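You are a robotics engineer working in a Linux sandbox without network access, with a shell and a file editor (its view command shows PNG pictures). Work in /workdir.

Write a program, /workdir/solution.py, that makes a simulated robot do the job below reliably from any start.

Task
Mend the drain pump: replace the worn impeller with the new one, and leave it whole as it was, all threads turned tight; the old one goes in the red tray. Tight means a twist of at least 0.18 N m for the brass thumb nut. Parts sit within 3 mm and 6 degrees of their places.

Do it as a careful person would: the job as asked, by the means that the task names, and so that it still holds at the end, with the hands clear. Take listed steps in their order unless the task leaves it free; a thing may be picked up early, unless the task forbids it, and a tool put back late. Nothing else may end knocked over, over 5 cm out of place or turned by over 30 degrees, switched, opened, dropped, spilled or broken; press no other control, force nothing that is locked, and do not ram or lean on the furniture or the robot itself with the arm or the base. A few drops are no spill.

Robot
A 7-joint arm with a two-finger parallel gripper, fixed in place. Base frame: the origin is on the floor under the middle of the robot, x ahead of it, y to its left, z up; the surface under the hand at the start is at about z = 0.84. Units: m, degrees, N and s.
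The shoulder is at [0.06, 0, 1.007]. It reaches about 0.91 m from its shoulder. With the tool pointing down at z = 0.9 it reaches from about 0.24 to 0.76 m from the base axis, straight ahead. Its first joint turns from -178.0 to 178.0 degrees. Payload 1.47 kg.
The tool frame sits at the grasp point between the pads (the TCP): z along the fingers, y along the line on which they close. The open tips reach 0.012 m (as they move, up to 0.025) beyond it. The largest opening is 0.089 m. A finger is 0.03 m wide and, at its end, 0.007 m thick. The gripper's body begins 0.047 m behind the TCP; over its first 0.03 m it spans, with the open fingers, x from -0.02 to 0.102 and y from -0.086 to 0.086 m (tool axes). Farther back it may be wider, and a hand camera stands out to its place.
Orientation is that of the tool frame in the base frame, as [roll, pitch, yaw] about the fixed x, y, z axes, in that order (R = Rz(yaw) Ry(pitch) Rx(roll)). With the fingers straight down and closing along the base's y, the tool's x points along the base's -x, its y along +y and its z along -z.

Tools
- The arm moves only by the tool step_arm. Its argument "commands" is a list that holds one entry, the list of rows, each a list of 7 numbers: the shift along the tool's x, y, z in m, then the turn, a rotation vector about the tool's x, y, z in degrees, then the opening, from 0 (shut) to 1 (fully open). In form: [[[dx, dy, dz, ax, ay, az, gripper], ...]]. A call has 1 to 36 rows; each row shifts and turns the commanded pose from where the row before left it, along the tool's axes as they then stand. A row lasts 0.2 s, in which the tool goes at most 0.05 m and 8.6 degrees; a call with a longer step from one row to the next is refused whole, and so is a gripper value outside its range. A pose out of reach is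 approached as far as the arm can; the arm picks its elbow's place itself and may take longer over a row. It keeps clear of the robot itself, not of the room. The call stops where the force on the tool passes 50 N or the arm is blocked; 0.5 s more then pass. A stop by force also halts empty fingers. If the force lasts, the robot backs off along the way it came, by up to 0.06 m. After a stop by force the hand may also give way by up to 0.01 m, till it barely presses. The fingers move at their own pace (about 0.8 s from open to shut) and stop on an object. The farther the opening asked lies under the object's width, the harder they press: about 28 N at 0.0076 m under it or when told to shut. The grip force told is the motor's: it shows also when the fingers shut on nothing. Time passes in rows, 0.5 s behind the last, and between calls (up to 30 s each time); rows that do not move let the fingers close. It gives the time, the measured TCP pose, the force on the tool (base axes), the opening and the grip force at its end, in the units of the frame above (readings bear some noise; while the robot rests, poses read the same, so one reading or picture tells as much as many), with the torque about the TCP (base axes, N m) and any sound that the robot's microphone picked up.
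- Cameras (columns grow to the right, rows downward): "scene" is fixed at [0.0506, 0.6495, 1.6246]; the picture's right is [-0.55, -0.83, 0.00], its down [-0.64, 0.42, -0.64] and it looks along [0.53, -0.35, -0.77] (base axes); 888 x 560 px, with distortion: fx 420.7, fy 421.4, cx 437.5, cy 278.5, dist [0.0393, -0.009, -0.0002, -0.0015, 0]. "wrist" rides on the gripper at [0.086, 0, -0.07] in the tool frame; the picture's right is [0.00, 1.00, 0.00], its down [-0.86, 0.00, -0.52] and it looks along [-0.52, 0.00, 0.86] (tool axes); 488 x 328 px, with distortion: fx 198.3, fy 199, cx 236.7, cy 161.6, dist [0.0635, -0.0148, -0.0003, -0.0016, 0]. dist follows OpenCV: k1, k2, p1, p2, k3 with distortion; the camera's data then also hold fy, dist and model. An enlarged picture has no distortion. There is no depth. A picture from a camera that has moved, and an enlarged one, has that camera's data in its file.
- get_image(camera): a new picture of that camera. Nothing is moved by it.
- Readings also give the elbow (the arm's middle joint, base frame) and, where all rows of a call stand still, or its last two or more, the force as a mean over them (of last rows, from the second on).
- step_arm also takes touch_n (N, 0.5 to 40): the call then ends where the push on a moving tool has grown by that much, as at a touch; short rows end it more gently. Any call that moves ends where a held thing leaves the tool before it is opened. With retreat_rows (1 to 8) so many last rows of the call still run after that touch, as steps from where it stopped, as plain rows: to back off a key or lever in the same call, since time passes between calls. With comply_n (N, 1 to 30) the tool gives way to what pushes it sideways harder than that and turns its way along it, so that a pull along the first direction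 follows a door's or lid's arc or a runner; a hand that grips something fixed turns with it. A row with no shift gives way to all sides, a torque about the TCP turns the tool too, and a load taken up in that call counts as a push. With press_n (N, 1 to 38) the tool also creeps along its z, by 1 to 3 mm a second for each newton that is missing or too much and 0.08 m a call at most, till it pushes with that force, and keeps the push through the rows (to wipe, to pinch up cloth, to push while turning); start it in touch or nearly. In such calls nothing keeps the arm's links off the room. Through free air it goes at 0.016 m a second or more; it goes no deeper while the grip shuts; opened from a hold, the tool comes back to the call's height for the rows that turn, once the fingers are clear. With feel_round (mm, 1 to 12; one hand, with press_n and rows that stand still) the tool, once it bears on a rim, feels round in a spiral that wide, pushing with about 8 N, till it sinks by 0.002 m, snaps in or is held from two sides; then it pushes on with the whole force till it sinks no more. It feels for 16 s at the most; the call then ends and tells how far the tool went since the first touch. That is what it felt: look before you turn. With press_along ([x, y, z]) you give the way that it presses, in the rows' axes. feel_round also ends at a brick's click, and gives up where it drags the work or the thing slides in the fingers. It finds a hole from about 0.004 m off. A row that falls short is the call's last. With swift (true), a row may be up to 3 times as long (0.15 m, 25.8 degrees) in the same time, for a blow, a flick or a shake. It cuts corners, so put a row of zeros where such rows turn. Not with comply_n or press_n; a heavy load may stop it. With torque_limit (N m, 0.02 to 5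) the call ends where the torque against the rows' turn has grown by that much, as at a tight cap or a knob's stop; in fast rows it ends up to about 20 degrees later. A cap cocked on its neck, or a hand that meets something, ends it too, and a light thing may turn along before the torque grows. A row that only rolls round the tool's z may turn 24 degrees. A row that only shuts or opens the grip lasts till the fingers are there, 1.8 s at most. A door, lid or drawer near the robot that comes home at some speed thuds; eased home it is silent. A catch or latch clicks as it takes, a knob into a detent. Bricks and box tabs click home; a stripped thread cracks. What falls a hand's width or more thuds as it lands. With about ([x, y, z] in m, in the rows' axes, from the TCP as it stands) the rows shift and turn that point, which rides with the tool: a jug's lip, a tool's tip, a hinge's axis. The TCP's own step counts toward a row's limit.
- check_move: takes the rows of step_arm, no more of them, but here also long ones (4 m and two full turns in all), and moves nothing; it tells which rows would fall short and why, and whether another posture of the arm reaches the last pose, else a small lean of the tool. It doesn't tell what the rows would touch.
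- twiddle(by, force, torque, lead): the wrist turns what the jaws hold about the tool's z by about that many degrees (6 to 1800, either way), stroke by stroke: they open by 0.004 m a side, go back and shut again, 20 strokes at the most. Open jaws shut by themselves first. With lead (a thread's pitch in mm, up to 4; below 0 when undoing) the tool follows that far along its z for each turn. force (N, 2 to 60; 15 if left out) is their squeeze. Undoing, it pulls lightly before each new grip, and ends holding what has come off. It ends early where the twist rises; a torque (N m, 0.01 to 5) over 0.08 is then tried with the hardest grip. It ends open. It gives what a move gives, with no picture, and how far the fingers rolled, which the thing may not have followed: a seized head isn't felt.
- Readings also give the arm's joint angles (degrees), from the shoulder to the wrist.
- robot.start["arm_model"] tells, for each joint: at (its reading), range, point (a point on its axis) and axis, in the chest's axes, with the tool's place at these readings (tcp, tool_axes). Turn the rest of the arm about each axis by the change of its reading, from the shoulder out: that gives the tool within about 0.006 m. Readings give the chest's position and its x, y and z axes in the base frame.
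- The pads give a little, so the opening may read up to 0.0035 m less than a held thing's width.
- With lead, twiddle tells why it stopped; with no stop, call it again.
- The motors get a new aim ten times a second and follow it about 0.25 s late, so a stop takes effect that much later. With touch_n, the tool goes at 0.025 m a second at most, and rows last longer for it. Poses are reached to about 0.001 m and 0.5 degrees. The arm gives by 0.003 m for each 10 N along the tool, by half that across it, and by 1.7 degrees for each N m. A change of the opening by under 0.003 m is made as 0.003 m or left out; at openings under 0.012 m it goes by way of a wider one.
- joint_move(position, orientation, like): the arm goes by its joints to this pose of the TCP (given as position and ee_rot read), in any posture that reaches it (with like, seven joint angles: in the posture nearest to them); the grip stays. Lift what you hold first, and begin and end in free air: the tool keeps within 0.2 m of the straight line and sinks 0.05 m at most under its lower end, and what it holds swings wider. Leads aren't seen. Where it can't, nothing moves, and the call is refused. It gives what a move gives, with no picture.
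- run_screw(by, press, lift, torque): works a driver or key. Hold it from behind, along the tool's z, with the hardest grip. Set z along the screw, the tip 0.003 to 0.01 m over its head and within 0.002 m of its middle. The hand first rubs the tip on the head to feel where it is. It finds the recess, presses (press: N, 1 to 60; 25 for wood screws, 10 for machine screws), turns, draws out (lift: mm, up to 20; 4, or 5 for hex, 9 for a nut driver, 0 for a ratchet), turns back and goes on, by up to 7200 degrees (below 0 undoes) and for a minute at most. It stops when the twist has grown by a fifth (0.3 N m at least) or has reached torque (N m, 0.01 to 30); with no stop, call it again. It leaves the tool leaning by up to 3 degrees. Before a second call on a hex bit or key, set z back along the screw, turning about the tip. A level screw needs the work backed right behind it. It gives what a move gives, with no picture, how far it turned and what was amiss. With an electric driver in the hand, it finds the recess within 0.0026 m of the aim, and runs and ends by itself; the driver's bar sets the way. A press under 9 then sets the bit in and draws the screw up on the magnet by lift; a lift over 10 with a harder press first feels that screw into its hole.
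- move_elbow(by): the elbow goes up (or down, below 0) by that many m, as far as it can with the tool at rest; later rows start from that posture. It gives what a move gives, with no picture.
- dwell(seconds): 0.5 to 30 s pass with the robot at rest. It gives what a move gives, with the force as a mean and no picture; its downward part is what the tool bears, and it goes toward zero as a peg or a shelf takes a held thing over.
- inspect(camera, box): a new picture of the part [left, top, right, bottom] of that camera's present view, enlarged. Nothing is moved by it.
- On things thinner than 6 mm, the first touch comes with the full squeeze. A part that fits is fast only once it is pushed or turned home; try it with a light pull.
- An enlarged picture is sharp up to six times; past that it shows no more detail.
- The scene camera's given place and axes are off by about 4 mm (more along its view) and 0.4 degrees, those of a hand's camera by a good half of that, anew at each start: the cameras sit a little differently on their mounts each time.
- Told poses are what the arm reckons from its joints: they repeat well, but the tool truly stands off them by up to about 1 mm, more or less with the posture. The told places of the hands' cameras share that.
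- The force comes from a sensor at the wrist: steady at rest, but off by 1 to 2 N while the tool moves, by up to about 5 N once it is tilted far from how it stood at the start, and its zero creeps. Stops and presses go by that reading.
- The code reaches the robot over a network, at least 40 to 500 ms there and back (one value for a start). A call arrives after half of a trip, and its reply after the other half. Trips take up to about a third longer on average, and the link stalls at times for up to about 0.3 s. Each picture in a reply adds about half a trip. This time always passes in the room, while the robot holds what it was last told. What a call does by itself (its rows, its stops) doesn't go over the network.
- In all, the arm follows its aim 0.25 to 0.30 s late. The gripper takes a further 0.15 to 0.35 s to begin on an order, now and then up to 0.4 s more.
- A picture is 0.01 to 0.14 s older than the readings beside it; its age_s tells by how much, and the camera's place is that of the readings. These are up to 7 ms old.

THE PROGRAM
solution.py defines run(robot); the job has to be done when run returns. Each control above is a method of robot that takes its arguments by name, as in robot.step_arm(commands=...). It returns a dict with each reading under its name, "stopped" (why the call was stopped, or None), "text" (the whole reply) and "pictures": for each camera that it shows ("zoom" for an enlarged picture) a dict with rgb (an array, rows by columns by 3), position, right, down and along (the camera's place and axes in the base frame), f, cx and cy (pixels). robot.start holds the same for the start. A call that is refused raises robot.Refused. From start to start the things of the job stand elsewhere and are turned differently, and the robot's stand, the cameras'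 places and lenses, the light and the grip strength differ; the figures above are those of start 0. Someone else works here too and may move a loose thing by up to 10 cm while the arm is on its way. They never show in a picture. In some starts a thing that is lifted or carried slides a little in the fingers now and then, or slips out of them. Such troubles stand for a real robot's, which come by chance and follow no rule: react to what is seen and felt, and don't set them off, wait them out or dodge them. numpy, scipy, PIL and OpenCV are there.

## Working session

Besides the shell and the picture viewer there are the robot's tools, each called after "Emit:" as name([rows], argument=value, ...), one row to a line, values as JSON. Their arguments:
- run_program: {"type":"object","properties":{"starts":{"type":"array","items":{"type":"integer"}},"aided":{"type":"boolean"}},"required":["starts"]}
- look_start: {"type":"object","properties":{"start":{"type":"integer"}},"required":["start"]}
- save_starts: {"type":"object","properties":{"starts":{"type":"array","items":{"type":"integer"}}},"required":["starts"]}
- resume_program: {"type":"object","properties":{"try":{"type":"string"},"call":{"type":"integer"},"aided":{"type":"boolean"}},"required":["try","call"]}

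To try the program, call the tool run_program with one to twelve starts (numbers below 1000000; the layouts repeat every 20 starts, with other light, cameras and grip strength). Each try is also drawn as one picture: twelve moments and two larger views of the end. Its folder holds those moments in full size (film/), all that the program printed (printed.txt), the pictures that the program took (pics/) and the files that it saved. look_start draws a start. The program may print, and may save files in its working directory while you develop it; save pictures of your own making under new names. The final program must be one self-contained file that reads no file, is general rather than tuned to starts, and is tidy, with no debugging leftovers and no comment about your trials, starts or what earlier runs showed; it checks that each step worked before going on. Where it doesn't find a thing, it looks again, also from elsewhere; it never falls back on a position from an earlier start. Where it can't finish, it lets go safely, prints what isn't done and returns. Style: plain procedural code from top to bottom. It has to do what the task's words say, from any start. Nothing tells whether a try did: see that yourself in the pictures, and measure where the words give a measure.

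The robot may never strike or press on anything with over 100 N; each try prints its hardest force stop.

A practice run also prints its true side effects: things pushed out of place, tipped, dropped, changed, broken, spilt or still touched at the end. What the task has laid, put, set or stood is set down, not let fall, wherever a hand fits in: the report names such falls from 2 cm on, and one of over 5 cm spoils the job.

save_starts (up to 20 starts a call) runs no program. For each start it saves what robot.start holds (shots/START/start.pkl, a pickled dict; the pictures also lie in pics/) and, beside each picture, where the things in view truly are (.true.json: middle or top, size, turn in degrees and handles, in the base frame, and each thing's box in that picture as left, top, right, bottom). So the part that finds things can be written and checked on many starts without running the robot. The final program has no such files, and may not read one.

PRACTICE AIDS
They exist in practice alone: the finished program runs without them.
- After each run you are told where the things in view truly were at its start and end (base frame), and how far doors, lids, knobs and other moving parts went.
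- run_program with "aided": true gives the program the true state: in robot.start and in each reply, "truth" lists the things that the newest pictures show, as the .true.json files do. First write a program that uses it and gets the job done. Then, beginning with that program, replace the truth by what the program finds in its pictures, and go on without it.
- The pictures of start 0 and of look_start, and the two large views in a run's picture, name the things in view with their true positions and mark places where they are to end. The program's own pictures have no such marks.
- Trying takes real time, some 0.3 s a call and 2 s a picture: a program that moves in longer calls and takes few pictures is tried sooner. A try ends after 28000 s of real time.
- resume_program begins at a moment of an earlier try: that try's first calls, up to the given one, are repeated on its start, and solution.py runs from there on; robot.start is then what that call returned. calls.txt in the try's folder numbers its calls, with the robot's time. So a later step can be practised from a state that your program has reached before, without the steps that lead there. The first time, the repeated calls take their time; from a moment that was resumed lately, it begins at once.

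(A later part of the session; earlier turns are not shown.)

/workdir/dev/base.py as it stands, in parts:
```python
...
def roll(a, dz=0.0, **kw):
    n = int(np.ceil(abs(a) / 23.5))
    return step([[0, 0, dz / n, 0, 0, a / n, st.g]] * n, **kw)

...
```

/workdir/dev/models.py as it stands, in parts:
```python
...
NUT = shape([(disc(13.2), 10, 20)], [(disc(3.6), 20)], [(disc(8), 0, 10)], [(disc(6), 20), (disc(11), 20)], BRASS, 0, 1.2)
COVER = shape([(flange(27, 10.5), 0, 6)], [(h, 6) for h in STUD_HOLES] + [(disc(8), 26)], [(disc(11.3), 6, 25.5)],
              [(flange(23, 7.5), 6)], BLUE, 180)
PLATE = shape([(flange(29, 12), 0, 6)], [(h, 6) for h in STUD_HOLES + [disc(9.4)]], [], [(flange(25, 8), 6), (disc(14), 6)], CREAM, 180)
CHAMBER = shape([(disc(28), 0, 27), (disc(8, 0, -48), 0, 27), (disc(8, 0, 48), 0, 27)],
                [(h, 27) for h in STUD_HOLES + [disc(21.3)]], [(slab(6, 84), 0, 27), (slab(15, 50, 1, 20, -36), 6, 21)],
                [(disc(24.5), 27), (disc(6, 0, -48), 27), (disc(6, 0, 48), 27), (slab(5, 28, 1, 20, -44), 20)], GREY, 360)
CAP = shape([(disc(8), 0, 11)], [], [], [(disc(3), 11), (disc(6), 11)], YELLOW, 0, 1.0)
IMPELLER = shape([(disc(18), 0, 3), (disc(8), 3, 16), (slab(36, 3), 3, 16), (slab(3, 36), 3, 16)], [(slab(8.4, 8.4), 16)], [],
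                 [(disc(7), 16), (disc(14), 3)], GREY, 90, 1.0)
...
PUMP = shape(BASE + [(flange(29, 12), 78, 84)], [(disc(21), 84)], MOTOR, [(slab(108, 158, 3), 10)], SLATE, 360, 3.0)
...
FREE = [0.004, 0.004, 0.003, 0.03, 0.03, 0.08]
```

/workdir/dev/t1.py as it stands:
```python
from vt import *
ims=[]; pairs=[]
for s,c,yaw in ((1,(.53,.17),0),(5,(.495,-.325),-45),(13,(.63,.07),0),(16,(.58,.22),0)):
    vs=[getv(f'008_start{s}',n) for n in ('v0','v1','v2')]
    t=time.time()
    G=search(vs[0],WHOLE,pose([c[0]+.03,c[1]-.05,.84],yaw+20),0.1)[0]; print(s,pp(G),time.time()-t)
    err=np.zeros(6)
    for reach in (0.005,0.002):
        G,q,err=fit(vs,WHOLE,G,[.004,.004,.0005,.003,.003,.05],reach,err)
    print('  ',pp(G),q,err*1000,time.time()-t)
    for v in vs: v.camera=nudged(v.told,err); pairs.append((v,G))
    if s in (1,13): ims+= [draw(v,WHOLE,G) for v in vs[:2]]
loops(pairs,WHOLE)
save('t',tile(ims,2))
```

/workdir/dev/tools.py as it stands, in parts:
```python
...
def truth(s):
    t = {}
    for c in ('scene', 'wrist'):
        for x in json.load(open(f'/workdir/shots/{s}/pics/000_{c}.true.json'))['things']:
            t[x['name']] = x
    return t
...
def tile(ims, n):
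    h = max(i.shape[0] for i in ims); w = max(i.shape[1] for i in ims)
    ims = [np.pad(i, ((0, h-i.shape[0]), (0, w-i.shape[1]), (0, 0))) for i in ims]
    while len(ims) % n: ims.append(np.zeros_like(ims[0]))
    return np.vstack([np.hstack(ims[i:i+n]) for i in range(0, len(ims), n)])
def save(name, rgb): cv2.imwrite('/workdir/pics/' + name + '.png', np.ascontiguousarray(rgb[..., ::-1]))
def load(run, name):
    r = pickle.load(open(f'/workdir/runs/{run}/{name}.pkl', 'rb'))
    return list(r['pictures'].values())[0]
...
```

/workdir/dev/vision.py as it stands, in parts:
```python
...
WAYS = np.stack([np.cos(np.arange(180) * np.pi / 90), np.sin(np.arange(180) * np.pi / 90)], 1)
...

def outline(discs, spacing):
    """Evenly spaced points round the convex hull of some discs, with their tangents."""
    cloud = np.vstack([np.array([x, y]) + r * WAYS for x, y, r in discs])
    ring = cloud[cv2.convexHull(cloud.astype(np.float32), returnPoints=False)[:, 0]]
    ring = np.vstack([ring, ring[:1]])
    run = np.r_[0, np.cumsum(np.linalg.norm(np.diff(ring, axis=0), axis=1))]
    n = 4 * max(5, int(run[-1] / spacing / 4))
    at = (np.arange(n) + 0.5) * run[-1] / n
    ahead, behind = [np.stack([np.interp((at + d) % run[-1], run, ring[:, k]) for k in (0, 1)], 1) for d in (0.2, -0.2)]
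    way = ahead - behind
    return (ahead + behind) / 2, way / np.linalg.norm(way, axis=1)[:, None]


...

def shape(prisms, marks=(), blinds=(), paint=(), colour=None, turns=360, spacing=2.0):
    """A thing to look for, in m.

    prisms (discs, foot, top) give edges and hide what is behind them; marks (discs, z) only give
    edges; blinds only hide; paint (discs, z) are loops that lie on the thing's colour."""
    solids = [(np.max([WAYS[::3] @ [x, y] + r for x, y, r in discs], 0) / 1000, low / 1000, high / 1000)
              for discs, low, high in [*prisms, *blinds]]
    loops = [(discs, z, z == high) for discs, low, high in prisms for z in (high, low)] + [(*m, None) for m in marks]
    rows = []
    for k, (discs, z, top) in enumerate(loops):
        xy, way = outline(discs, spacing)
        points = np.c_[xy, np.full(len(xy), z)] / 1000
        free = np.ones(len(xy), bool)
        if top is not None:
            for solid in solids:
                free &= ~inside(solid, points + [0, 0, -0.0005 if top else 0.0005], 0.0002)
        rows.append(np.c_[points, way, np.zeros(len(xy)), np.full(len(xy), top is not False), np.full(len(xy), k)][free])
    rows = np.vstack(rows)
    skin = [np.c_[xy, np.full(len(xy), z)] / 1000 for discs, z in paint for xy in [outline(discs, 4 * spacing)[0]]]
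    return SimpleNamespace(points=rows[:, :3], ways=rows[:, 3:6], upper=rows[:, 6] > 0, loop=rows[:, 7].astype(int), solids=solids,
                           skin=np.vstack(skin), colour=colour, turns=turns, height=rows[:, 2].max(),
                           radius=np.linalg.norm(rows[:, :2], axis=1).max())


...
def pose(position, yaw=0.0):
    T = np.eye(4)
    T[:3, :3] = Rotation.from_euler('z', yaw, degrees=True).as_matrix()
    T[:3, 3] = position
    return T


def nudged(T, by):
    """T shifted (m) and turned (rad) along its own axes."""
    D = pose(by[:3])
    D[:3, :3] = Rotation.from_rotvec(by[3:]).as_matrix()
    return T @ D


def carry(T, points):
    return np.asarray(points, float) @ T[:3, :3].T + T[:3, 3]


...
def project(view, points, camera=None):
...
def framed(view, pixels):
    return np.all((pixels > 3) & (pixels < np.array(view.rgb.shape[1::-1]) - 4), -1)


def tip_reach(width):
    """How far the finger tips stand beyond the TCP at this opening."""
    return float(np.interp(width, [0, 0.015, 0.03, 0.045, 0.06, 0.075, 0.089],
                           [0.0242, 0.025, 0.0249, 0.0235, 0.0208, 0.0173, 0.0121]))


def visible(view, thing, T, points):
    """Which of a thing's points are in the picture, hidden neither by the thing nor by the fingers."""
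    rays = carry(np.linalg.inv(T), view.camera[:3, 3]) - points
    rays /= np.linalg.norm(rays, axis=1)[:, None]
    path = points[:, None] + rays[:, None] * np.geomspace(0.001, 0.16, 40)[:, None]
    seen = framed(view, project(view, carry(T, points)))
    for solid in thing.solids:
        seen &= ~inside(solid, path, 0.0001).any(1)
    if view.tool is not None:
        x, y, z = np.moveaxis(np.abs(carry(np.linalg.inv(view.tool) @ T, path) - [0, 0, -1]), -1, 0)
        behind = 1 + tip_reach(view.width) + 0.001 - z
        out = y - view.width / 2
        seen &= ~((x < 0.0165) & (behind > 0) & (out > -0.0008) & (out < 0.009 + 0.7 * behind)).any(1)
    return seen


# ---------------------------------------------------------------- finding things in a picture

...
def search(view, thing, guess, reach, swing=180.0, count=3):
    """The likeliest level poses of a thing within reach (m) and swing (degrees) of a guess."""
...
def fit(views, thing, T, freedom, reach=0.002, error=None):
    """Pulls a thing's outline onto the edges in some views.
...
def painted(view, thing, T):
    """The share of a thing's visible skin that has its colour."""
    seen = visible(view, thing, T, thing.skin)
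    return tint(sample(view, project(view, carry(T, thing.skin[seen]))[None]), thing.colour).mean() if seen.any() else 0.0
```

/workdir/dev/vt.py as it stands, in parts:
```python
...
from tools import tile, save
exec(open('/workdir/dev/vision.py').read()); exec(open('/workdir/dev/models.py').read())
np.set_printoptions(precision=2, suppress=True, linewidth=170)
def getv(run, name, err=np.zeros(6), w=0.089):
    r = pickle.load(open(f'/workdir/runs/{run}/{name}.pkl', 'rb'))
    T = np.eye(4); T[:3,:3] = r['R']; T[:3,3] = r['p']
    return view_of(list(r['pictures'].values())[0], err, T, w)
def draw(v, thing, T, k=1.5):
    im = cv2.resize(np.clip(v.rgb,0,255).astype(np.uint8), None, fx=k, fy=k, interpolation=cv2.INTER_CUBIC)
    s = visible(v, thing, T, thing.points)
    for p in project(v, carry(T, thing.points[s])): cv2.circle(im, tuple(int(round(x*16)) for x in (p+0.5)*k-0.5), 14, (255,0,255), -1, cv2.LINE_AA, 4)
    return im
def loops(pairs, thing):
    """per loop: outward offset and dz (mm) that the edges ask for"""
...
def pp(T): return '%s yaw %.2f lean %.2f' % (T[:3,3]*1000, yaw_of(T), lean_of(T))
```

View /workdir/pics/t.png

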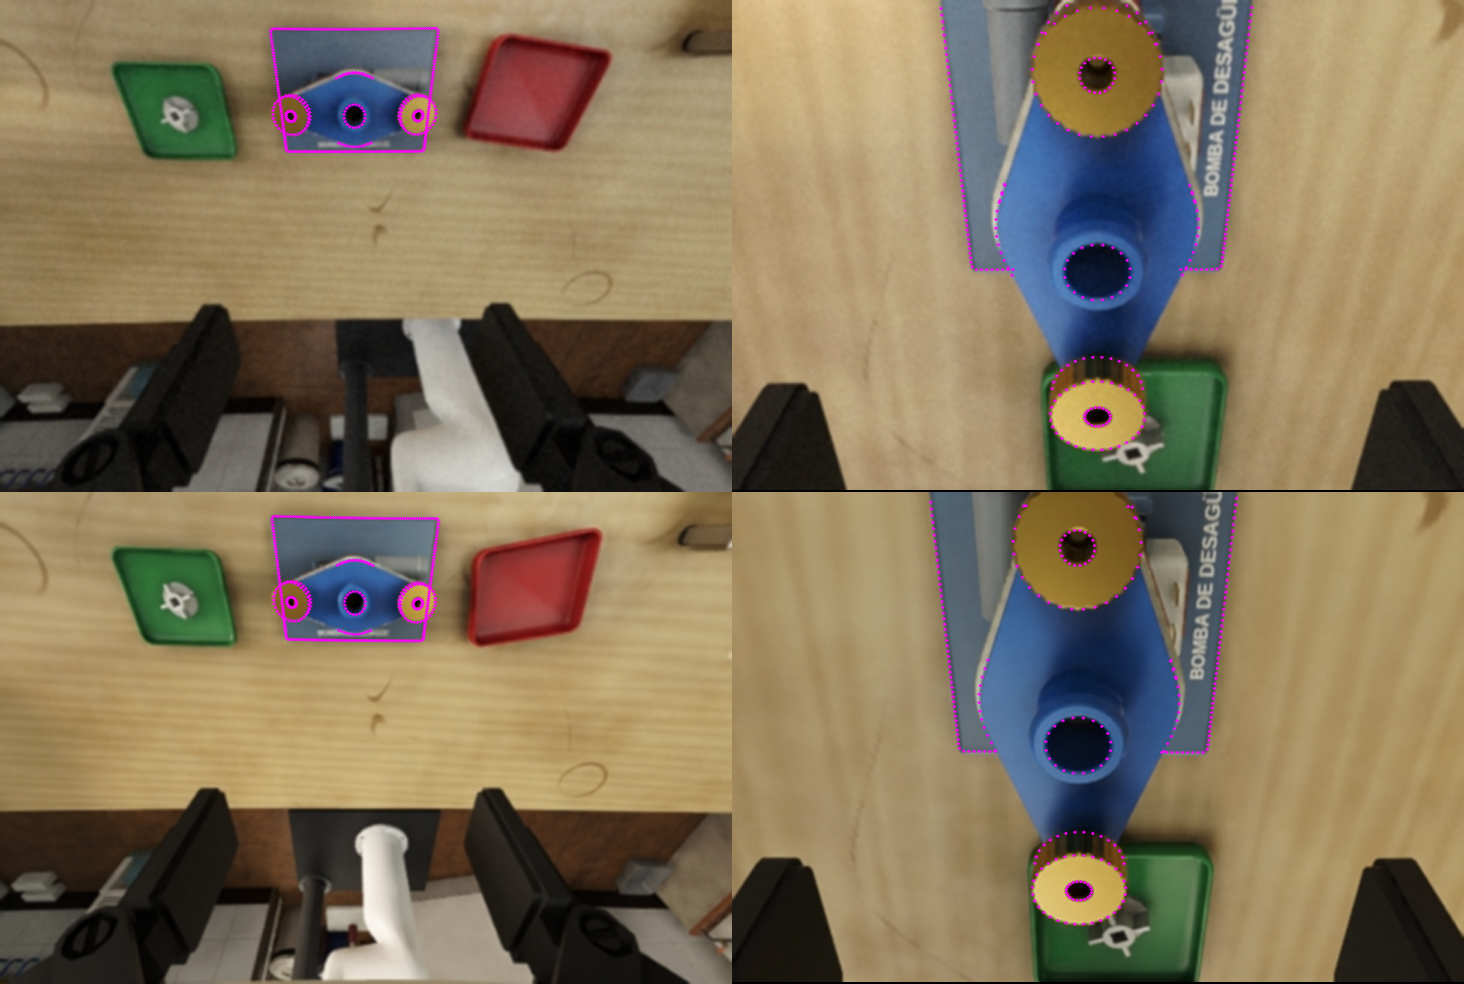

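```bash
cd /workdir/dev; python - <<'E'
s=open('vision.py').read()
old=s[s.index("def outline("):s.index("def shape(")]
new='''def hull(discs):
    """The corners of the convex hull of some discs, the first one repeated at the end."""
    cloud = np.vstack([np.array([x, y]) + r * WAYS for x, y, r in discs])
    ring = cloud[cv2.convexHull(cloud.astype(np.float32), returnPoints=False)[:, 0]]
    return np.vstack([ring, ring[:1]])


def outline(discs, spacing):
    """Evenly spaced points round a hull, with their tangents."""
    ring = hull(discs)
    run = np.r_[0, np.cumsum(np.linalg.norm(np.diff(ring, axis=0), axis=1))]
    n = 4 * max(5, int(run[-1] / spacing / 4))
    at = (np.arange(n) + 0.5) * run[-1] / n
    ahead, behind = [np.stack([np.interp((at + d) % run[-1], run, ring[:, k]) for k in (0, 1)], 1) for d in (0.2, -0.2)]
    way = ahead - behind
    return (ahead + behind) / 2, way / np.linalg.norm(way, axis=1)[:, None]


def solid_of(discs, low, high):
    """A prism as the normals of its sides, their distances, its foot and its top."""
    ring = cv2.approxPolyDP(hull(discs)[:-1].astype(np.float32), 0.06, True)[:, 0].astype(float)
    normals = (np.roll(ring, -1, 0) - ring)[:, ::-1] * [1, -1]
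    normals /= np.linalg.norm(normals, axis=1)[:, None]
    return normals, (normals * ring).sum(1) / 1000, low / 1000, high / 1000


def inside(solid, points, margin):
    normals, reach, low, high = solid
    hit = (points[..., 2] > low + margin) & (points[..., 2] < high - margin)
    hit[hit] = (points[hit][:, :2] @ normals.T - reach).max(-1) < -margin
    return hit


'''
s=s.replace(old,new)
old=s[s.index("    solids = [(np.max("):s.index("    loops = [(discs, z, z == high)")]
s=s.replace(old,"    solids = [solid_of(*prism) for prism in [*prisms, *blinds]]\n")
open('vision.py','w').write(s)
E
python t1.py; python - <<'E'
from tools import *
for s in (1,5,13,16):
    t=truth(s)
    for k,v in t.items():
        if 'pump' in k or 'nut' in k: print(s,k,{a:b for a,b in v.items() if a not in('name','box')})
E
```

```text
1 [530.11 170.45 840.  ] yaw -0.93 lean 0.00 0.18797659873962402
   [530.55 169.89 840.18] yaw 0.13 lean 0.28 0.8972222222222223 [-1.11 -1.92  2.57  0.46  2.07  2.49] 0.47330570220947266
5 [ 498.84 -330.16  840.  ] yaw -45.93 lean 0.00 0.1813969612121582
   [ 495.13 -325.52  840.11] yaw -45.24 lean 0.02 0.8955223880597015 [-1.    2.12  2.61 -9.32  1.76  0.36] 0.45892930030822754
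13 [633.84  70.45 840.  ] yaw -0.93 lean 0.00 0.18857526779174805
   [632.24  68.16 840.  ] yaw -0.60 lean 0.17 0.8823529411764706 [ 0.7   0.    0.1  -5.18  2.09  1.19] 0.45722198486328125
16 [583.84 222.32 840.  ] yaw -0.93 lean 0.00 0.18206453323364258
   [580.39 219.61 839.93] yaw 0.10 lean 0.11 0.8823529411764706 [ 2.7   2.88  0.33 -1.95 -2.23 -1.73] 0.45305395126342773
  loop 0 z 10.0 n 1791 met 0.85 dr,dz [0.01 0.26]
  loop 2 z 123.0 n 864 met 0.80 dr,dz [-0.01 -0.3 ]
  loop 3 z 117.0 n 362 met 0.81 dr,dz [-0.04  2.03]
  loop 4 z 143.0 n 358 met 0.70 dr,dz [-0.03  0.13]
  loop 5 z 133.0 n 142 met 0.77 dr,dz [ 0.18 -0.54]
  loop 6 z 143.0 n 362 met 0.79 dr,dz [0.05 0.07]
  loop 7 z 133.0 n 145 met 0.58 dr,dz [-0.19 -1.11]
  loop 8 z 143.0 n 240 met 0.62 dr,dz [-0.07  0.17]
  loop 9 z 143.0 n 240 met 0.74 dr,dz [-0.24 -0.23]
  loop 10 z 143.0 n 240 met 0.70 dr,dz [-0.12 -0.25]
1 red pump gasket {'centre': [0.53, 0.17, 0.921], 'size': [0.12, 0.058, 0.006], 'yaw': -90.0, 'tilt': 0, 'foot_top_z': [0.918, 0.924]}
1 grey pump chamber {'centre': [0.53, 0.168, 0.937], 'size': [0.117, 0.056, 0.027], 'yaw': -90.0, 'tilt': 0, 'foot_top_z': [0.924, 0.951]}
1 blue pump cover {'centre': [0.53, 0.17, 0.97], 'size': [0.117, 0.054, 0.026], 'yaw': -90.0, 'tilt': 0, 'foot_top_z': [0.957, 0.983]}
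1 brass thumb nut {'centre': [0.53, 0.122, 0.973], 'size': [0.027, 0.027, 0.02], 'yaw': -90.0, 'tilt': 0, 'foot_top_z': [0.963, 0.983]}
1 pump scrap {'top': [0.526, -0.025, 0.844], 'size': [0.114, 0.094], 'yaw': -99.0}
1 drain pump motor {'centre': [0.53, 0.17, 0.905], 'size': [0.17, 0.12, 0.13], 'yaw': -90.0, 'tilt': 0, 'foot_top_z': [0.84, 0.969]}
5 red pump gasket {'centre': [0.495, -0.325, 0.921], 'size': [0.12, 0.058, 0.006], 'yaw': -135.0, 'tilt': 0, 'foot_top_z': [0.918, 0.924]}
5 grey pump chamber {'centre': [0.493, -0.327, 0.937], 'size': [0.117, 0.056, 0.027], 'yaw': -135.0, 'tilt': 0, 'foot_top_z': [0.924, 0.951]}
5 blue pump cover {'centre': [0.495, -0.325, 0.97], 'size': [0.117, 0.054, 0.026], 'yaw': -135.0, 'tilt': 0, 'foot_top_z': [0.957, 0.983]}
5 brass thumb nut {'centre': [0.461, -0.359, 0.973], 'size': [0.027, 0.027, 0.02], 'yaw': -135.0, 'tilt': 0, 'foot_top_z': [0.963, 0.983]}
5 pump scrap {'top': [0.352, -0.442, 0.844], 'size': [0.114, 0.094], 'yaw': -135.0}
5 drain pump motor {'centre': [0.495, -0.325, 0.905], 'size': [0.17, 0.12, 0.13], 'yaw': -135.0, 'tilt': 0, 'foot_top_z': [0.84, 0.969]}
13 red pump gasket {'centre': [0.63, 0.07, 0.921], 'size': [0.12, 0.058, 0.006], 'yaw': -90.0, 'tilt': 0, 'foot_top_z': [0.918, 0.924]}
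13 grey pump chamber {'centre': [0.63, 0.068, 0.937], 'size': [0.117, 0.056, 0.027], 'yaw': -90.0, 'tilt': 0, 'foot_top_z': [0.924, 0.951]}
13 blue pump cover {'centre': [0.63, 0.07, 0.97], 'size': [0.117, 0.054, 0.026], 'yaw': -90.0, 'tilt': 0, 'foot_top_z': [0.957, 0.983]}
13 brass thumb nut {'centre': [0.63, 0.022, 0.973], 'size': [0.027, 0.027, 0.02], 'yaw': -90.0, 'tilt': 0, 'foot_top_z': [0.963, 0.983]}
13 pump scrap {'top': [0.622, -0.125, 0.844], 'size': [0.114, 0.094], 'yaw': -81.0}
13 drain pump motor {'centre': [0.63, 0.07, 0.905], 'size': [0.17, 0.12, 0.13], 'yaw': -90.0, 'tilt': 0, 'foot_top_z': [0.84, 0.969]}
16 red pump gasket {'centre': [0.58, 0.22, 0.921], 'size': [0.12, 0.058, 0.006], 'yaw': -90.0, 'tilt': 0, 'foot_top_z': [0.918, 0.924]}
16 grey pump chamber {'centre': [0.58, 0.218, 0.937], 'size': [0.117, 0.056, 0.027], 'yaw': -90.0, 'tilt': 0, 'foot_top_z': [0.924, 0.951]}
16 blue pump cover {'centre': [0.58, 0.22, 0.97], 'size': [0.117, 0.054, 0.026], 'yaw': -90.0, 'tilt': 0, 'foot_top_z': [0.957, 0.983]}
16 brass thumb nut {'centre': [0.58, 0.172, 0.973], 'size': [0.027, 0.027, 0.02], 'yaw': -90.0, 'tilt': 0, 'foot_top_z': [0.963, 0.983]}
16 pump scrap {'top': [0.535, 0.012, 0.844], 'size': [0.114, 0.094], 'yaw': -99.0}
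16 drain pump motor {'centre': [0.58, 0.22, 0.905], 'size': [0.17, 0.12, 0.13], 'yaw': -90.0, 'tilt': 0, 'foot_top_z': [0.84, 0.969]}
```

```bash
cd /workdir/dev; cat > t2.py <<'E'
from vt import *
vs=[getv('009_start0',n) for n in ('bare90','bare180','bare270')]
for v in vs: print(pp(v.tool), v.rgb.shape)
import glob
r=pickle.load(open('/workdir/runs/009_start0/bare90.pkl','rb'))
for t in r['truth']:
    if 'motor' in t['name'] or 'gasket' in t['name']: print(t)
c=[t for t in r['truth'] if 'motor' in t['name']][0]
G=search(vs[1],PUMP,pose([c['centre'][0]+.003,c['centre'][1],.84],c['yaw']+90),0.02,20)[0]; print(pp(G))
err=np.zeros(6)
for reach in (0.005,0.002):
    G,q,err=fit(vs,PUMP,G,[.004,.004,.0005,.003,.003,.05],reach,err)
print('  ',pp(G),q,err*1000)
for v in vs: v.camera=nudged(v.told,err)
loops([(v,G) for v in vs],PUMP)
np.save('err0.npy',err)
save('t',tile([draw(v,PUMP,G) for v in vs],2))
E
python t2.py; ls ../runs/009_start0 ../runs/010_start0 ../runs/007_start0 ../runs/011_start0
```

```text
[ 578.8  171.6 1000.2] yaw 90.10 lean 0.14 (327, 488, 3)
[579.6 169.8 999.9] yaw 179.90 lean 0.22 (327, 488, 3)
[579.6 170.  999.9] yaw -90.00 lean 0.22 (327, 488, 3)
{'name': 'red pump gasket', 'centre': [0.58, 0.17, 0.921], 'size': [0.12, 0.058, 0.006], 'yaw': -90.0, 'tilt': 0, 'foot_top_z': [0.918, 0.924]}
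{'name': 'drain pump motor', 'centre': [0.58, 0.17, 0.905], 'size': [0.17, 0.12, 0.13], 'yaw': -90.0, 'tilt': 0, 'foot_top_z': [0.84, 0.969]}
[579.26 168.13 840.  ] yaw 2.22 lean 0.00
   [579.81 170.24 840.07] yaw -0.12 lean 0.28 0.8595744680851064 [-2.14 -0.63  0.84  0.19  0.07  0.93]
  loop 0 z 10.0 n 280 met 0.79 dr,dz [ 0.13 -0.02]
  loop 2 z 84.0 n 246 met 0.97 dr,dz [-0.01 -0.26]
  loop 3 z 78.0 n 93 met 0.99 dr,dz [-0.01  0.19]
  loop 4 z 84.0 n 120 met 0.85 dr,dz [-0.04  0.26]
../runs/007_start0:
calls.txt
film
film.png
n122.pkl
n122_zoom.png
n218.pkl
n218_zoom.png
o.pkl
o_wrist.png
pics
printed.txt
solution.py

../runs/009_start0:
bare180.pkl
bare180_zoom.png
bare270.pkl
bare270_zoom.png
bare90.pkl
bare90_zoom.png
bare_scene.pkl
bare_scene_zoom.png
calls.txt
chamber_a.pkl
chamber_a_zoom.png
chamber_b.pkl
chamber_b_zoom.png
chamber_c.pkl
chamber_c_zoom.png
chamber_d.pkl
chamber_d_zoom.png
cover_a.pkl
cover_a_zoom.png
cover_b.pkl
cover_b_zoom.png
cover_c.pkl
cover_c_zoom.png
cover_d.pkl
cover_d_zoom.png
film
film.png
pics
plate_a.pkl
plate_a_zoom.png
plate_b.pkl
plate_b_zoom.png
plate_c.pkl
plate_c_zoom.png
plate_d.pkl
plate_d_zoom.png
printed.txt
solution.py

../runs/010_start0:
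calls.txt
cap_c.pkl
cap_c_zoom.png
cap_d.pkl
cap_d_zoom.png
film
film.png
new_a.pkl
new_a_zoom.png
new_c.pkl
new_c_zoom.png
new_d.pkl
new_d_zoom.png
old_a.pkl
old_a_zoom.png
old_c.pkl
old_c_zoom.png
old_d.pkl
old_d_wrist.png
pics
printed.txt
shaft180.pkl
shaft180_zoom.png
shaft90.pkl
shaft90_zoom.png
solution.py

../runs/011_start0:
calls.txt
film
film.png
nut_d.pkl
nut_d_zoom.png
pics
printed.txt
solution.py
```

View /workdir/pics/t.png

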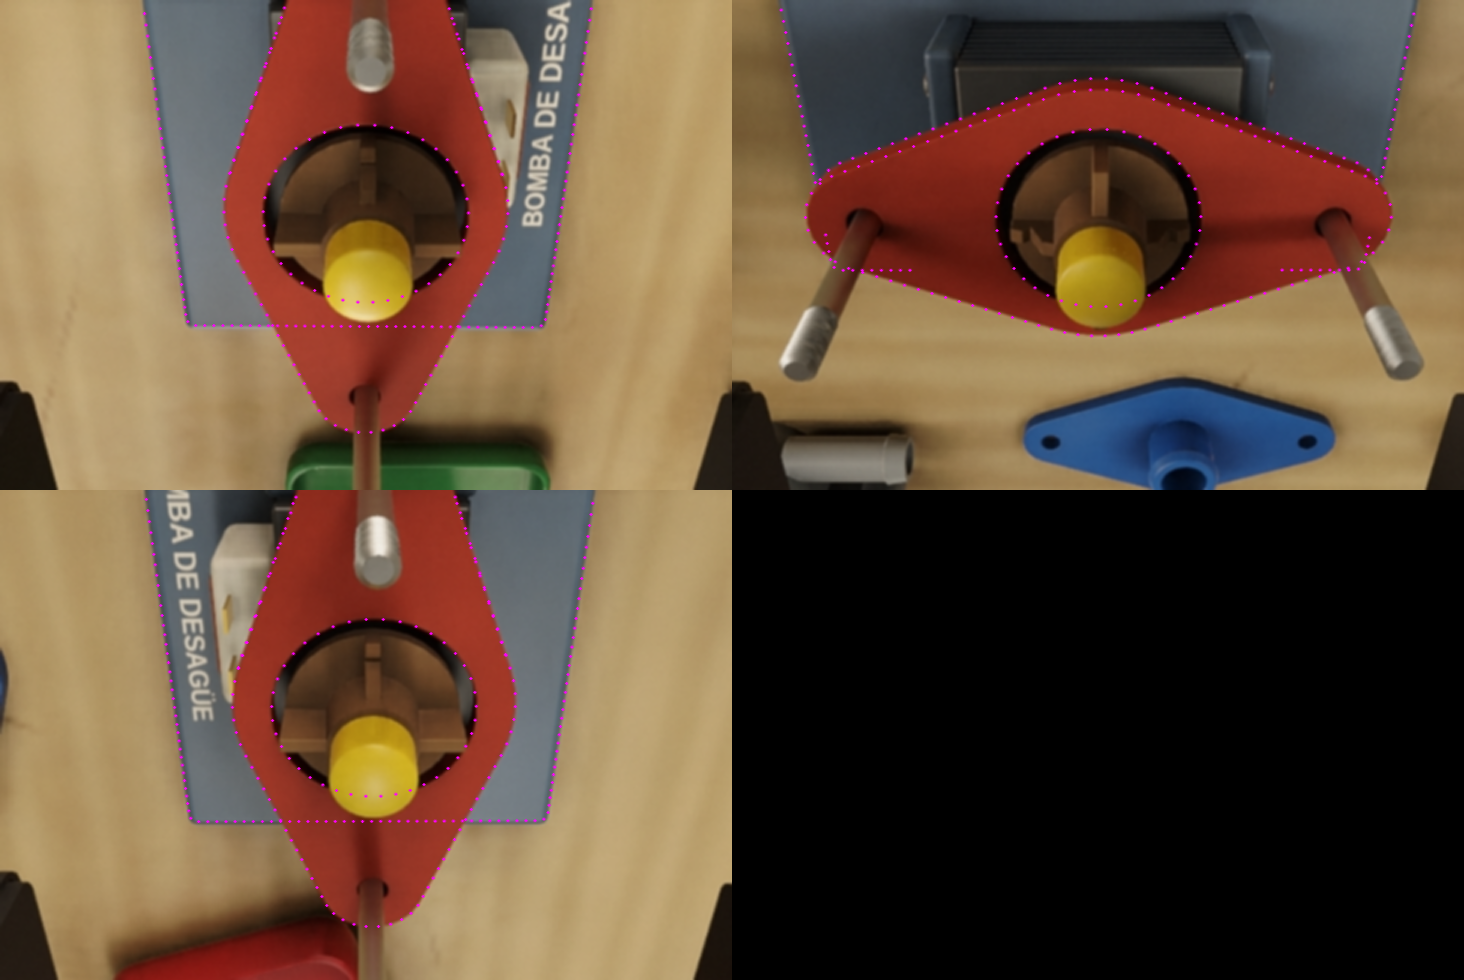

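```bash
cd /workdir/dev; python - <<'E'
s=open('vision.py').read()
old=s[s.index("def solid_of("):s.index("def shape(")]
new='''def solid_of(discs, low, high):
    """A prism as half-spaces: rows of an outward normal and its distance (m)."""
    ring = cv2.approxPolyDP(hull(discs)[:-1].astype(np.float32), 0.06, True)[:, 0].astype(float)
    normals = (np.roll(ring, -1, 0) - ring)[:, ::-1] * [1, -1]
    normals /= np.linalg.norm(normals, axis=1)[:, None]
    sides = np.c_[normals, np.zeros(len(ring)), (normals * ring).sum(1) / 1000]
    return np.vstack([sides, [0, 0, 1, high / 1000], [0, 0, -1, -low / 1000]])


def inside(solid, points):
    return (points @ solid[:, :3].T - solid[:, 3]).max(1) < -0.0002


def hides(solid, points, eye):
    """Whether a solid stands between each point and the eye."""
    room = solid[:, 3] - 0.0001 - points @ solid[:, :3].T
    rate = (eye - points) @ solid[:, :3].T + 1e-12
    share = room / rate
    return np.where(rate < 0, share, 0).max(1) < np.where(rate > 0, share, 1).min(1)


'''
s=s.replace(old,new)
s=s.replace("inside(solid, points + [0, 0, -0.0005 if top else 0.0005], 0.0002)","inside(solid, points + [0, 0, -0.0005 if top else 0.0005])")
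old=s[s.index("def visible("):s.index("# ---------------------------------------------------------------- finding things")]
new='''def visible(view, thing, T, points):
    """Which of a thing's points are in the picture, hidden neither by the thing nor by the fingers."""
    seen = framed(view, project(view, carry(T, points)))
    eye = carry(np.linalg.inv(T), view.camera[:3, 3])
    for solid in thing.solids:
        seen &= ~hides(solid, points, eye)
    if view.tool is not None:
        to_tool, end, half = np.linalg.inv(view.tool), tip_reach(view.width) + 0.001, view.width / 2
        for side in (-1, 1):
            finger = np.array([[1, 0, 0, 0.0165], [-1, 0, 0, 0.0165], [0, 0, 1, end], [0, -side, 0, 0.0008 - half],
                               [0, side, 0.7, half + 0.009 + 0.7 * end]])
            seen &= ~hides(finger, carry(to_tool @ T, points), carry(to_tool, view.camera[:3, 3]))
    return seen


'''
s=s.replace(old,new)
open('vision.py','w').write(s)
E
cat > t3.py <<'E'
from vt import *
import sys
err=np.load('err0.npy')
def tr(run,name,key):
    r=pickle.load(open(f'/workdir/runs/{run}/{name}.pkl','rb'))
    return [t for t in r['truth'] if key in t['name']]
jobs={'cover':(COVER,'cover','009_start0',dict(cover_a=.036,cover_b=.022,cover_c=.022,cover_d=.036)),
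'plate':(PLATE,'plate','009_start0',dict(plate_a=.07,plate_b=.058,plate_c=.058,plate_d=.07)),
'chamber':(CHAMBER,'chamber','009_start0',dict(chamber_a=.07,chamber_b=.056,chamber_c=.056,chamber_d=.07)),
'cap':(CAP,'cap','010_start0',dict(cap_c=.016,cap_d=.03)),
'old':(IMPELLER,'worn','010_start0',dict(old_a=.05,old_c=.036,old_d=.05)),
'new':(IMPELLER,'new','010_start0',dict(new_a=.046,new_c=.0275,new_d=.046)),
'nut':(NUT,'nut','007_start0',dict(n122=.026,n218=.026)),
}
ims=[]
for j in sys.argv[1:]:
    thing,key,run,names=jobs[j]; pairs=[]
    for n,w in names.items():
        v=getv(run,n,err,w); ts=tr(run,n,key)
        if not ts: print(n,'no truth'); continue
        t=min(ts,key=lambda t:np.linalg.norm(np.array(t['centre'])-v.tool[:3,3]))
        G=pose([*t['centre'][:2],t['foot_top_z'][0]],t['yaw']+90)
        t0=time.time()
        G1=search(v,thing,G,0.008,8 if j!='chamber' else 180)[0]
        T,q,_=fit([v],thing,G1,FREE,0.002)
        print(n,'tool',pp(v.tool),'| truth',t['centre'][:2],t['foot_top_z'],t['yaw'],t['tilt'],'| fit',pp(T),'q %.2f paint %.2f t %.2f'%(q,painted(v,thing,T),time.time()-t0))
        pairs.append((v,T)); ims.append(draw(v,thing,T))
    loops(pairs,thing)
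save('t',tile(ims,2))
E
python t3.py cover
```

```text
cover_a tool [ 580.2  170.1 1039.6] yaw 90.00 lean 0.32 | truth [0.58, 0.17] [0.957, 0.983] -90.0 0 | fit [580.14 170.33 956.54] yaw -0.17 lean 0.51 q 0.96 paint 1.00 t 0.04
cover_b tool [579.8 170.3 991.9] yaw 90.00 lean 0.00 | truth [0.58, 0.17] [0.957, 0.983] -90.0 0 | fit [579.98 170.17 956.78] yaw -0.21 lean 0.28 q 0.94 paint 0.64 t 0.03
cover_c tool [ 579.8  170.5 1041.1] yaw 90.00 lean 0.10 | truth [0.58, 0.17] [1.006, 1.032] -90.0 0 | fit [ 579.86  170.46 1005.62] yaw -0.25 lean 0.02 q 0.88 paint 0.63 t 0.03
cover_d tool [439.5 140.2 949.3] yaw 90.00 lean 0.14 | truth [0.44, 0.14] [0.84, 0.866] -90.0 0 | fit [440.26 139.7  839.07] yaw -0.18 lean 0.41 q 0.96 paint 1.00 t 0.03
  loop 0 z 6.0 n 419 met 0.96 dr,dz [ 0.05 -0.15]
  loop 1 z 0.0 n 236 met 0.97 dr,dz [-0.06  0.42]
  loop 2 z 6.0 n 80 met 0.71 dr,dz [-0.08 -0.96]
  loop 3 z 6.0 n 80 met 0.75 dr,dz [-0.15 -0.04]
  loop 4 z 26.0 n 96 met 0.99 dr,dz [-0.05  0.09]
```

View /workdir/pics/t.png

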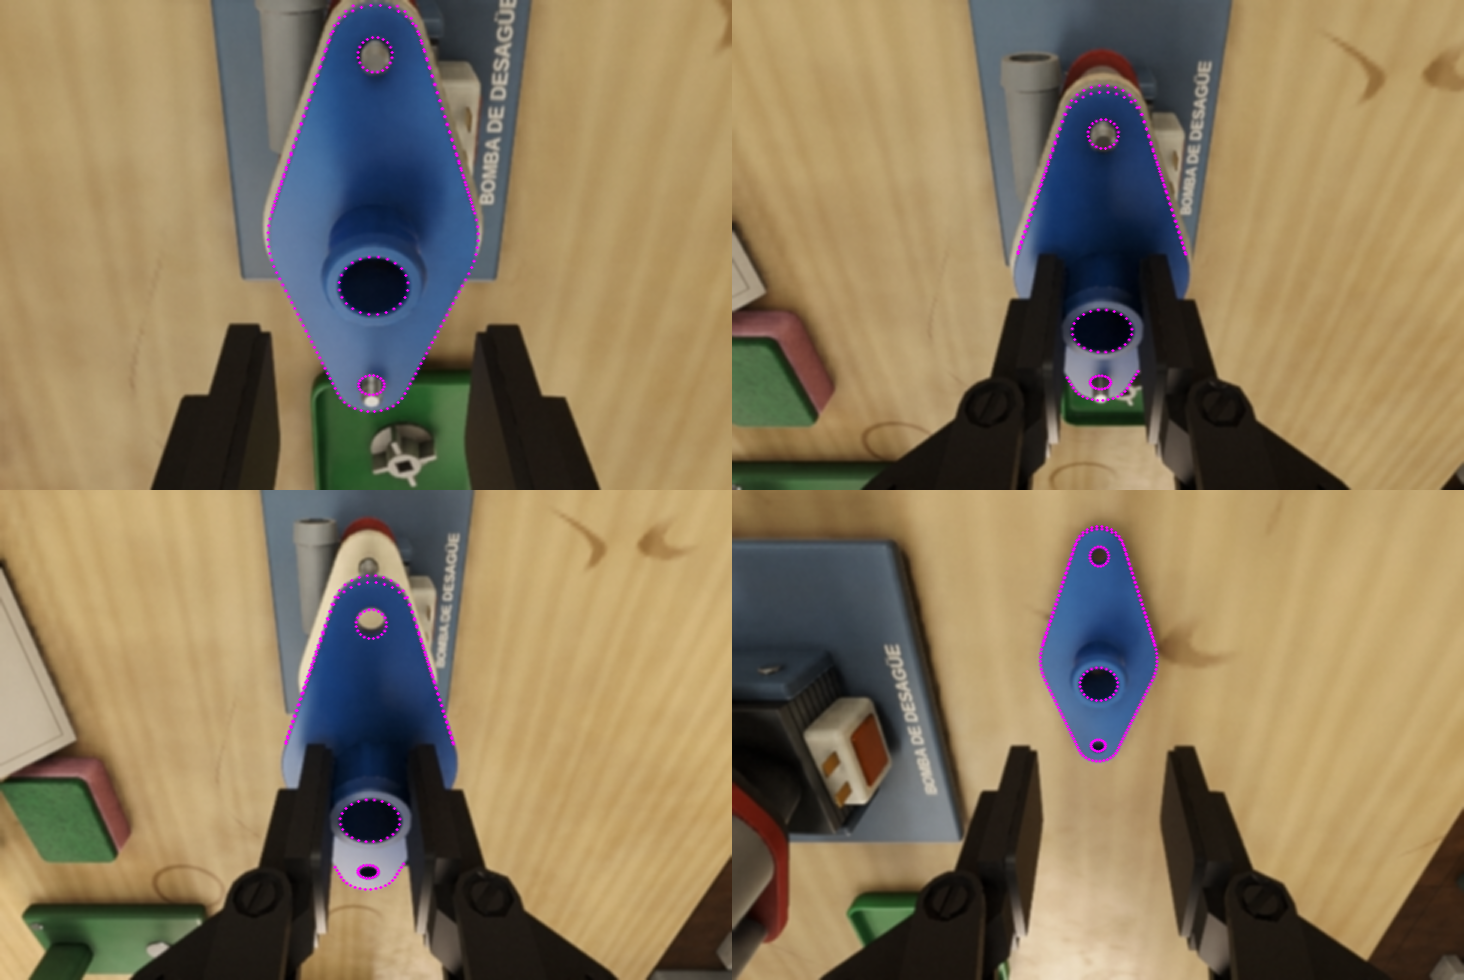

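```bash
cd /workdir/dev; python t3.py plate chamber; python - <<'E'
import cv2
im=cv2.imread('/workdir/pics/t.png'); h=im.shape[0]//2
cv2.imwrite('/workdir/pics/t.png',im[:h]); cv2.imwrite('/workdir/pics/u.png',im[h:])
E
```

```text
plate_a tool [ 579.3  170.9 1040.1] yaw 90.00 lean 0.20 | truth [0.58, 0.17] [0.951, 0.957] -90.0 0 | fit [580.   169.87 951.02] yaw -0.07 lean 0.17 q 0.94 paint 1.00 t 0.03
plate_b tool [580.4 169.8 973.2] yaw 90.00 lean 0.00 | truth [0.581, 0.17] [0.951, 0.957] -90.0 0 | fit [580.59 170.19 951.27] yaw 0.20 lean 0.30 q 0.93 paint 1.00 t 0.03
plate_c tool [ 579.9  170.1 1022.3] yaw 90.00 lean 0.00 | truth [0.58, 0.17] [1.0, 1.007] -90.0 1 | fit [ 579.98  170.   1000.76] yaw -0.07 lean 0.44 q 0.92 paint 1.00 t 0.03
plate_d tool [349.8 139.1 950.5] yaw 89.90 lean 0.10 | truth [0.35, 0.14] [0.84, 0.846] -90.0 0 | fit [350.21 139.44 839.98] yaw -0.20 lean 0.03 q 0.93 paint 1.00 t 0.03
  loop 0 z 6.0 n 510 met 0.95 dr,dz [ 0.03 -0.02]
  loop 1 z 0.0 n 232 met 0.93 dr,dz [-0.01 -0.14]
  loop 2 z 6.0 n 80 met 0.69 dr,dz [-0.21 -0.33]
  loop 3 z 6.0 n 80 met 0.76 dr,dz [-0.34 -0.04]
  loop 4 z 6.0 n 112 met 0.99 dr,dz [-0.12 -0.04]Traceback (most recent call last):
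  File "/workdir/dev/t3.py", line 24, in <module>
    G1=search(v,thing,G,0.008,8 if j!='chamber' else 180)[0]
       ~~~~~~^^^^^^^^^^^^^^^^^^^^^^^^^^^^^^^^^^^^^^^^^^^^
  File "<string>", line 211, in search
ValueError: operands could not be broadcast together with shapes (17,17) (17,0) (17,17) 
```

View /workdir/pics/t.png

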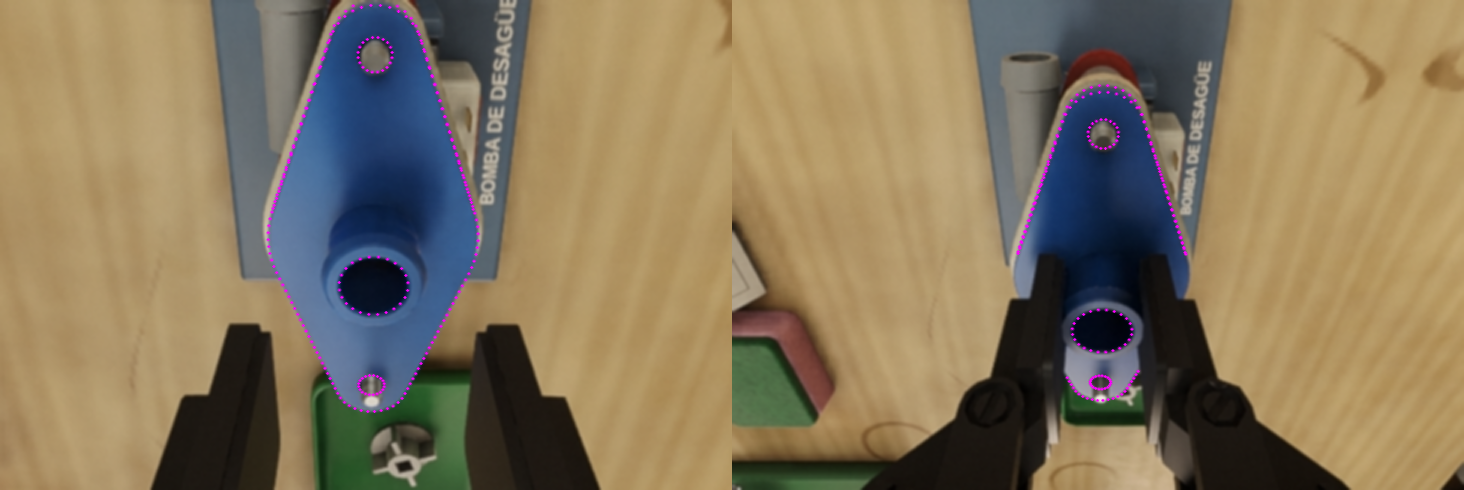

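View /workdir/pics/u.png

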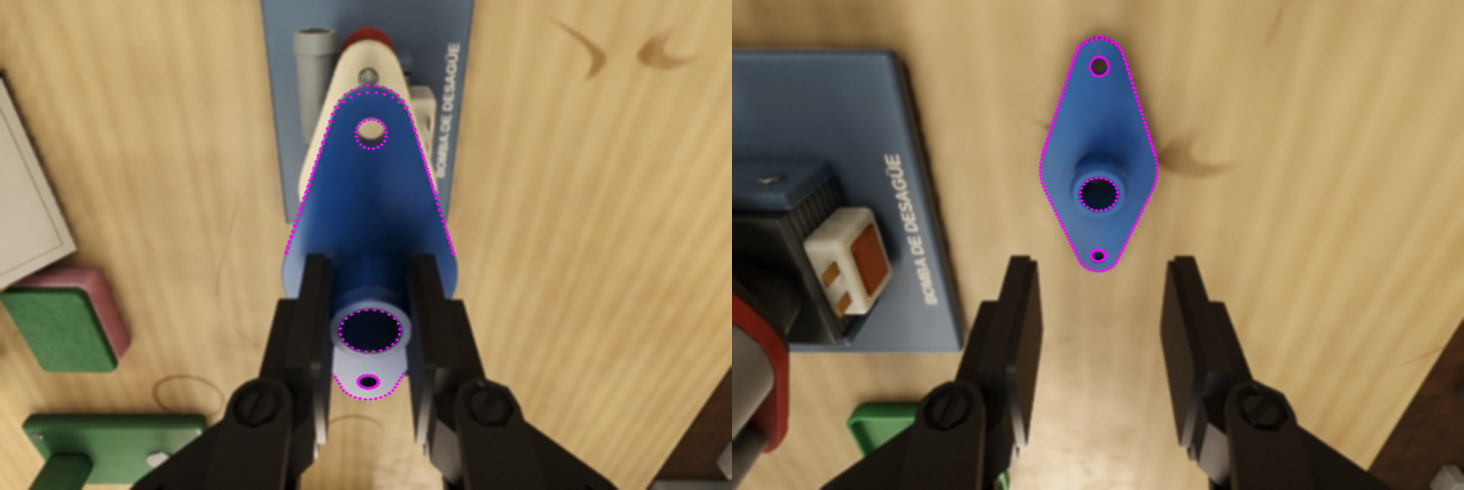

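```bash
cd /workdir/dev; python - <<'E'
s=open('vision.py').read()
s=s.replace("""    skin = [np.c_[xy, np.full(len(xy), z)] / 1000 for discs, z in paint for xy in [outline(discs, 4 * spacing)[0]]]""",
"""    skin = np.vstack([np.c_[xy, np.full(len(xy), z)] / 1000 for discs, z in paint for xy in [outline(discs, 4 * spacing)[0]]])""")
s=s.replace("skin=np.vstack(skin)","skin=skin").replace("radius=np.linalg.norm(rows[:, :2], axis=1).max())","radius=np.linalg.norm(np.vstack([rows[:, :2], skin[:, :2]]), axis=1).max())")
open('vision.py','w').write(s)
E
python t3.py chamber
```

```text
chamber_a tool [ 580.   170.2 1040.5] yaw 90.00 lean 0.20 | truth [0.581, 0.168] [0.924, 0.951] -90.0 0 | fit [580.17 171.13 923.12] yaw -0.33 lean 0.74 q 0.74 paint 1.00 t 0.26
chamber_b tool [579.7 170.4 954.4] yaw 90.20 lean 0.10 | truth [0.58, 0.168] [0.924, 0.951] -90.0 0 | fit [579.85 170.19 923.75] yaw -0.05 lean 0.49 q 0.80 paint 1.00 t 0.43
chamber_c tool [ 579.4  170.5 1004.3] yaw 90.20 lean 0.00 | truth [0.58, 0.168] [0.973, 1.001] -90.0 0 | fit [579.49 171.16 973.19] yaw -0.20 lean 0.43 q 0.89 paint 1.00 t 0.45
chamber_d tool [420.  299.7 950.6] yaw 90.20 lean 0.10 | truth [0.419, 0.298] [0.84, 0.867] -90.0 0 | fit [419.03 300.77 838.09] yaw 0.09 lean 0.38 q 0.93 paint 1.00 t 0.28
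  loop 0 z 27.0 n 298 met 0.91 dr,dz [ 0.01 -0.04]
  loop 1 z 0.0 n 75 met 0.93 dr,dz [0.07 0.11]
  loop 2 z 27.0 n 88 met 0.89 dr,dz [0.09 0.06]
  loop 3 z 0.0 n 40 met 0.97 dr,dz [0.28 0.55]
  loop 4 z 27.0 n 88 met 0.90 dr,dz [-0.22  0.22]
  loop 5 z 0.0 n 4 met 1.00 dr,dz [-0.09  0.01]
  loop 6 z 27.0 n 80 met 0.69 dr,dz [-0.05 -0.15]
  loop 7 z 27.0 n 80 met 0.72 dr,dz [-0.17  0.07]
  loop 8 z 27.0 n 256 met 0.95 dr,dz [-0.41  0.21]
```

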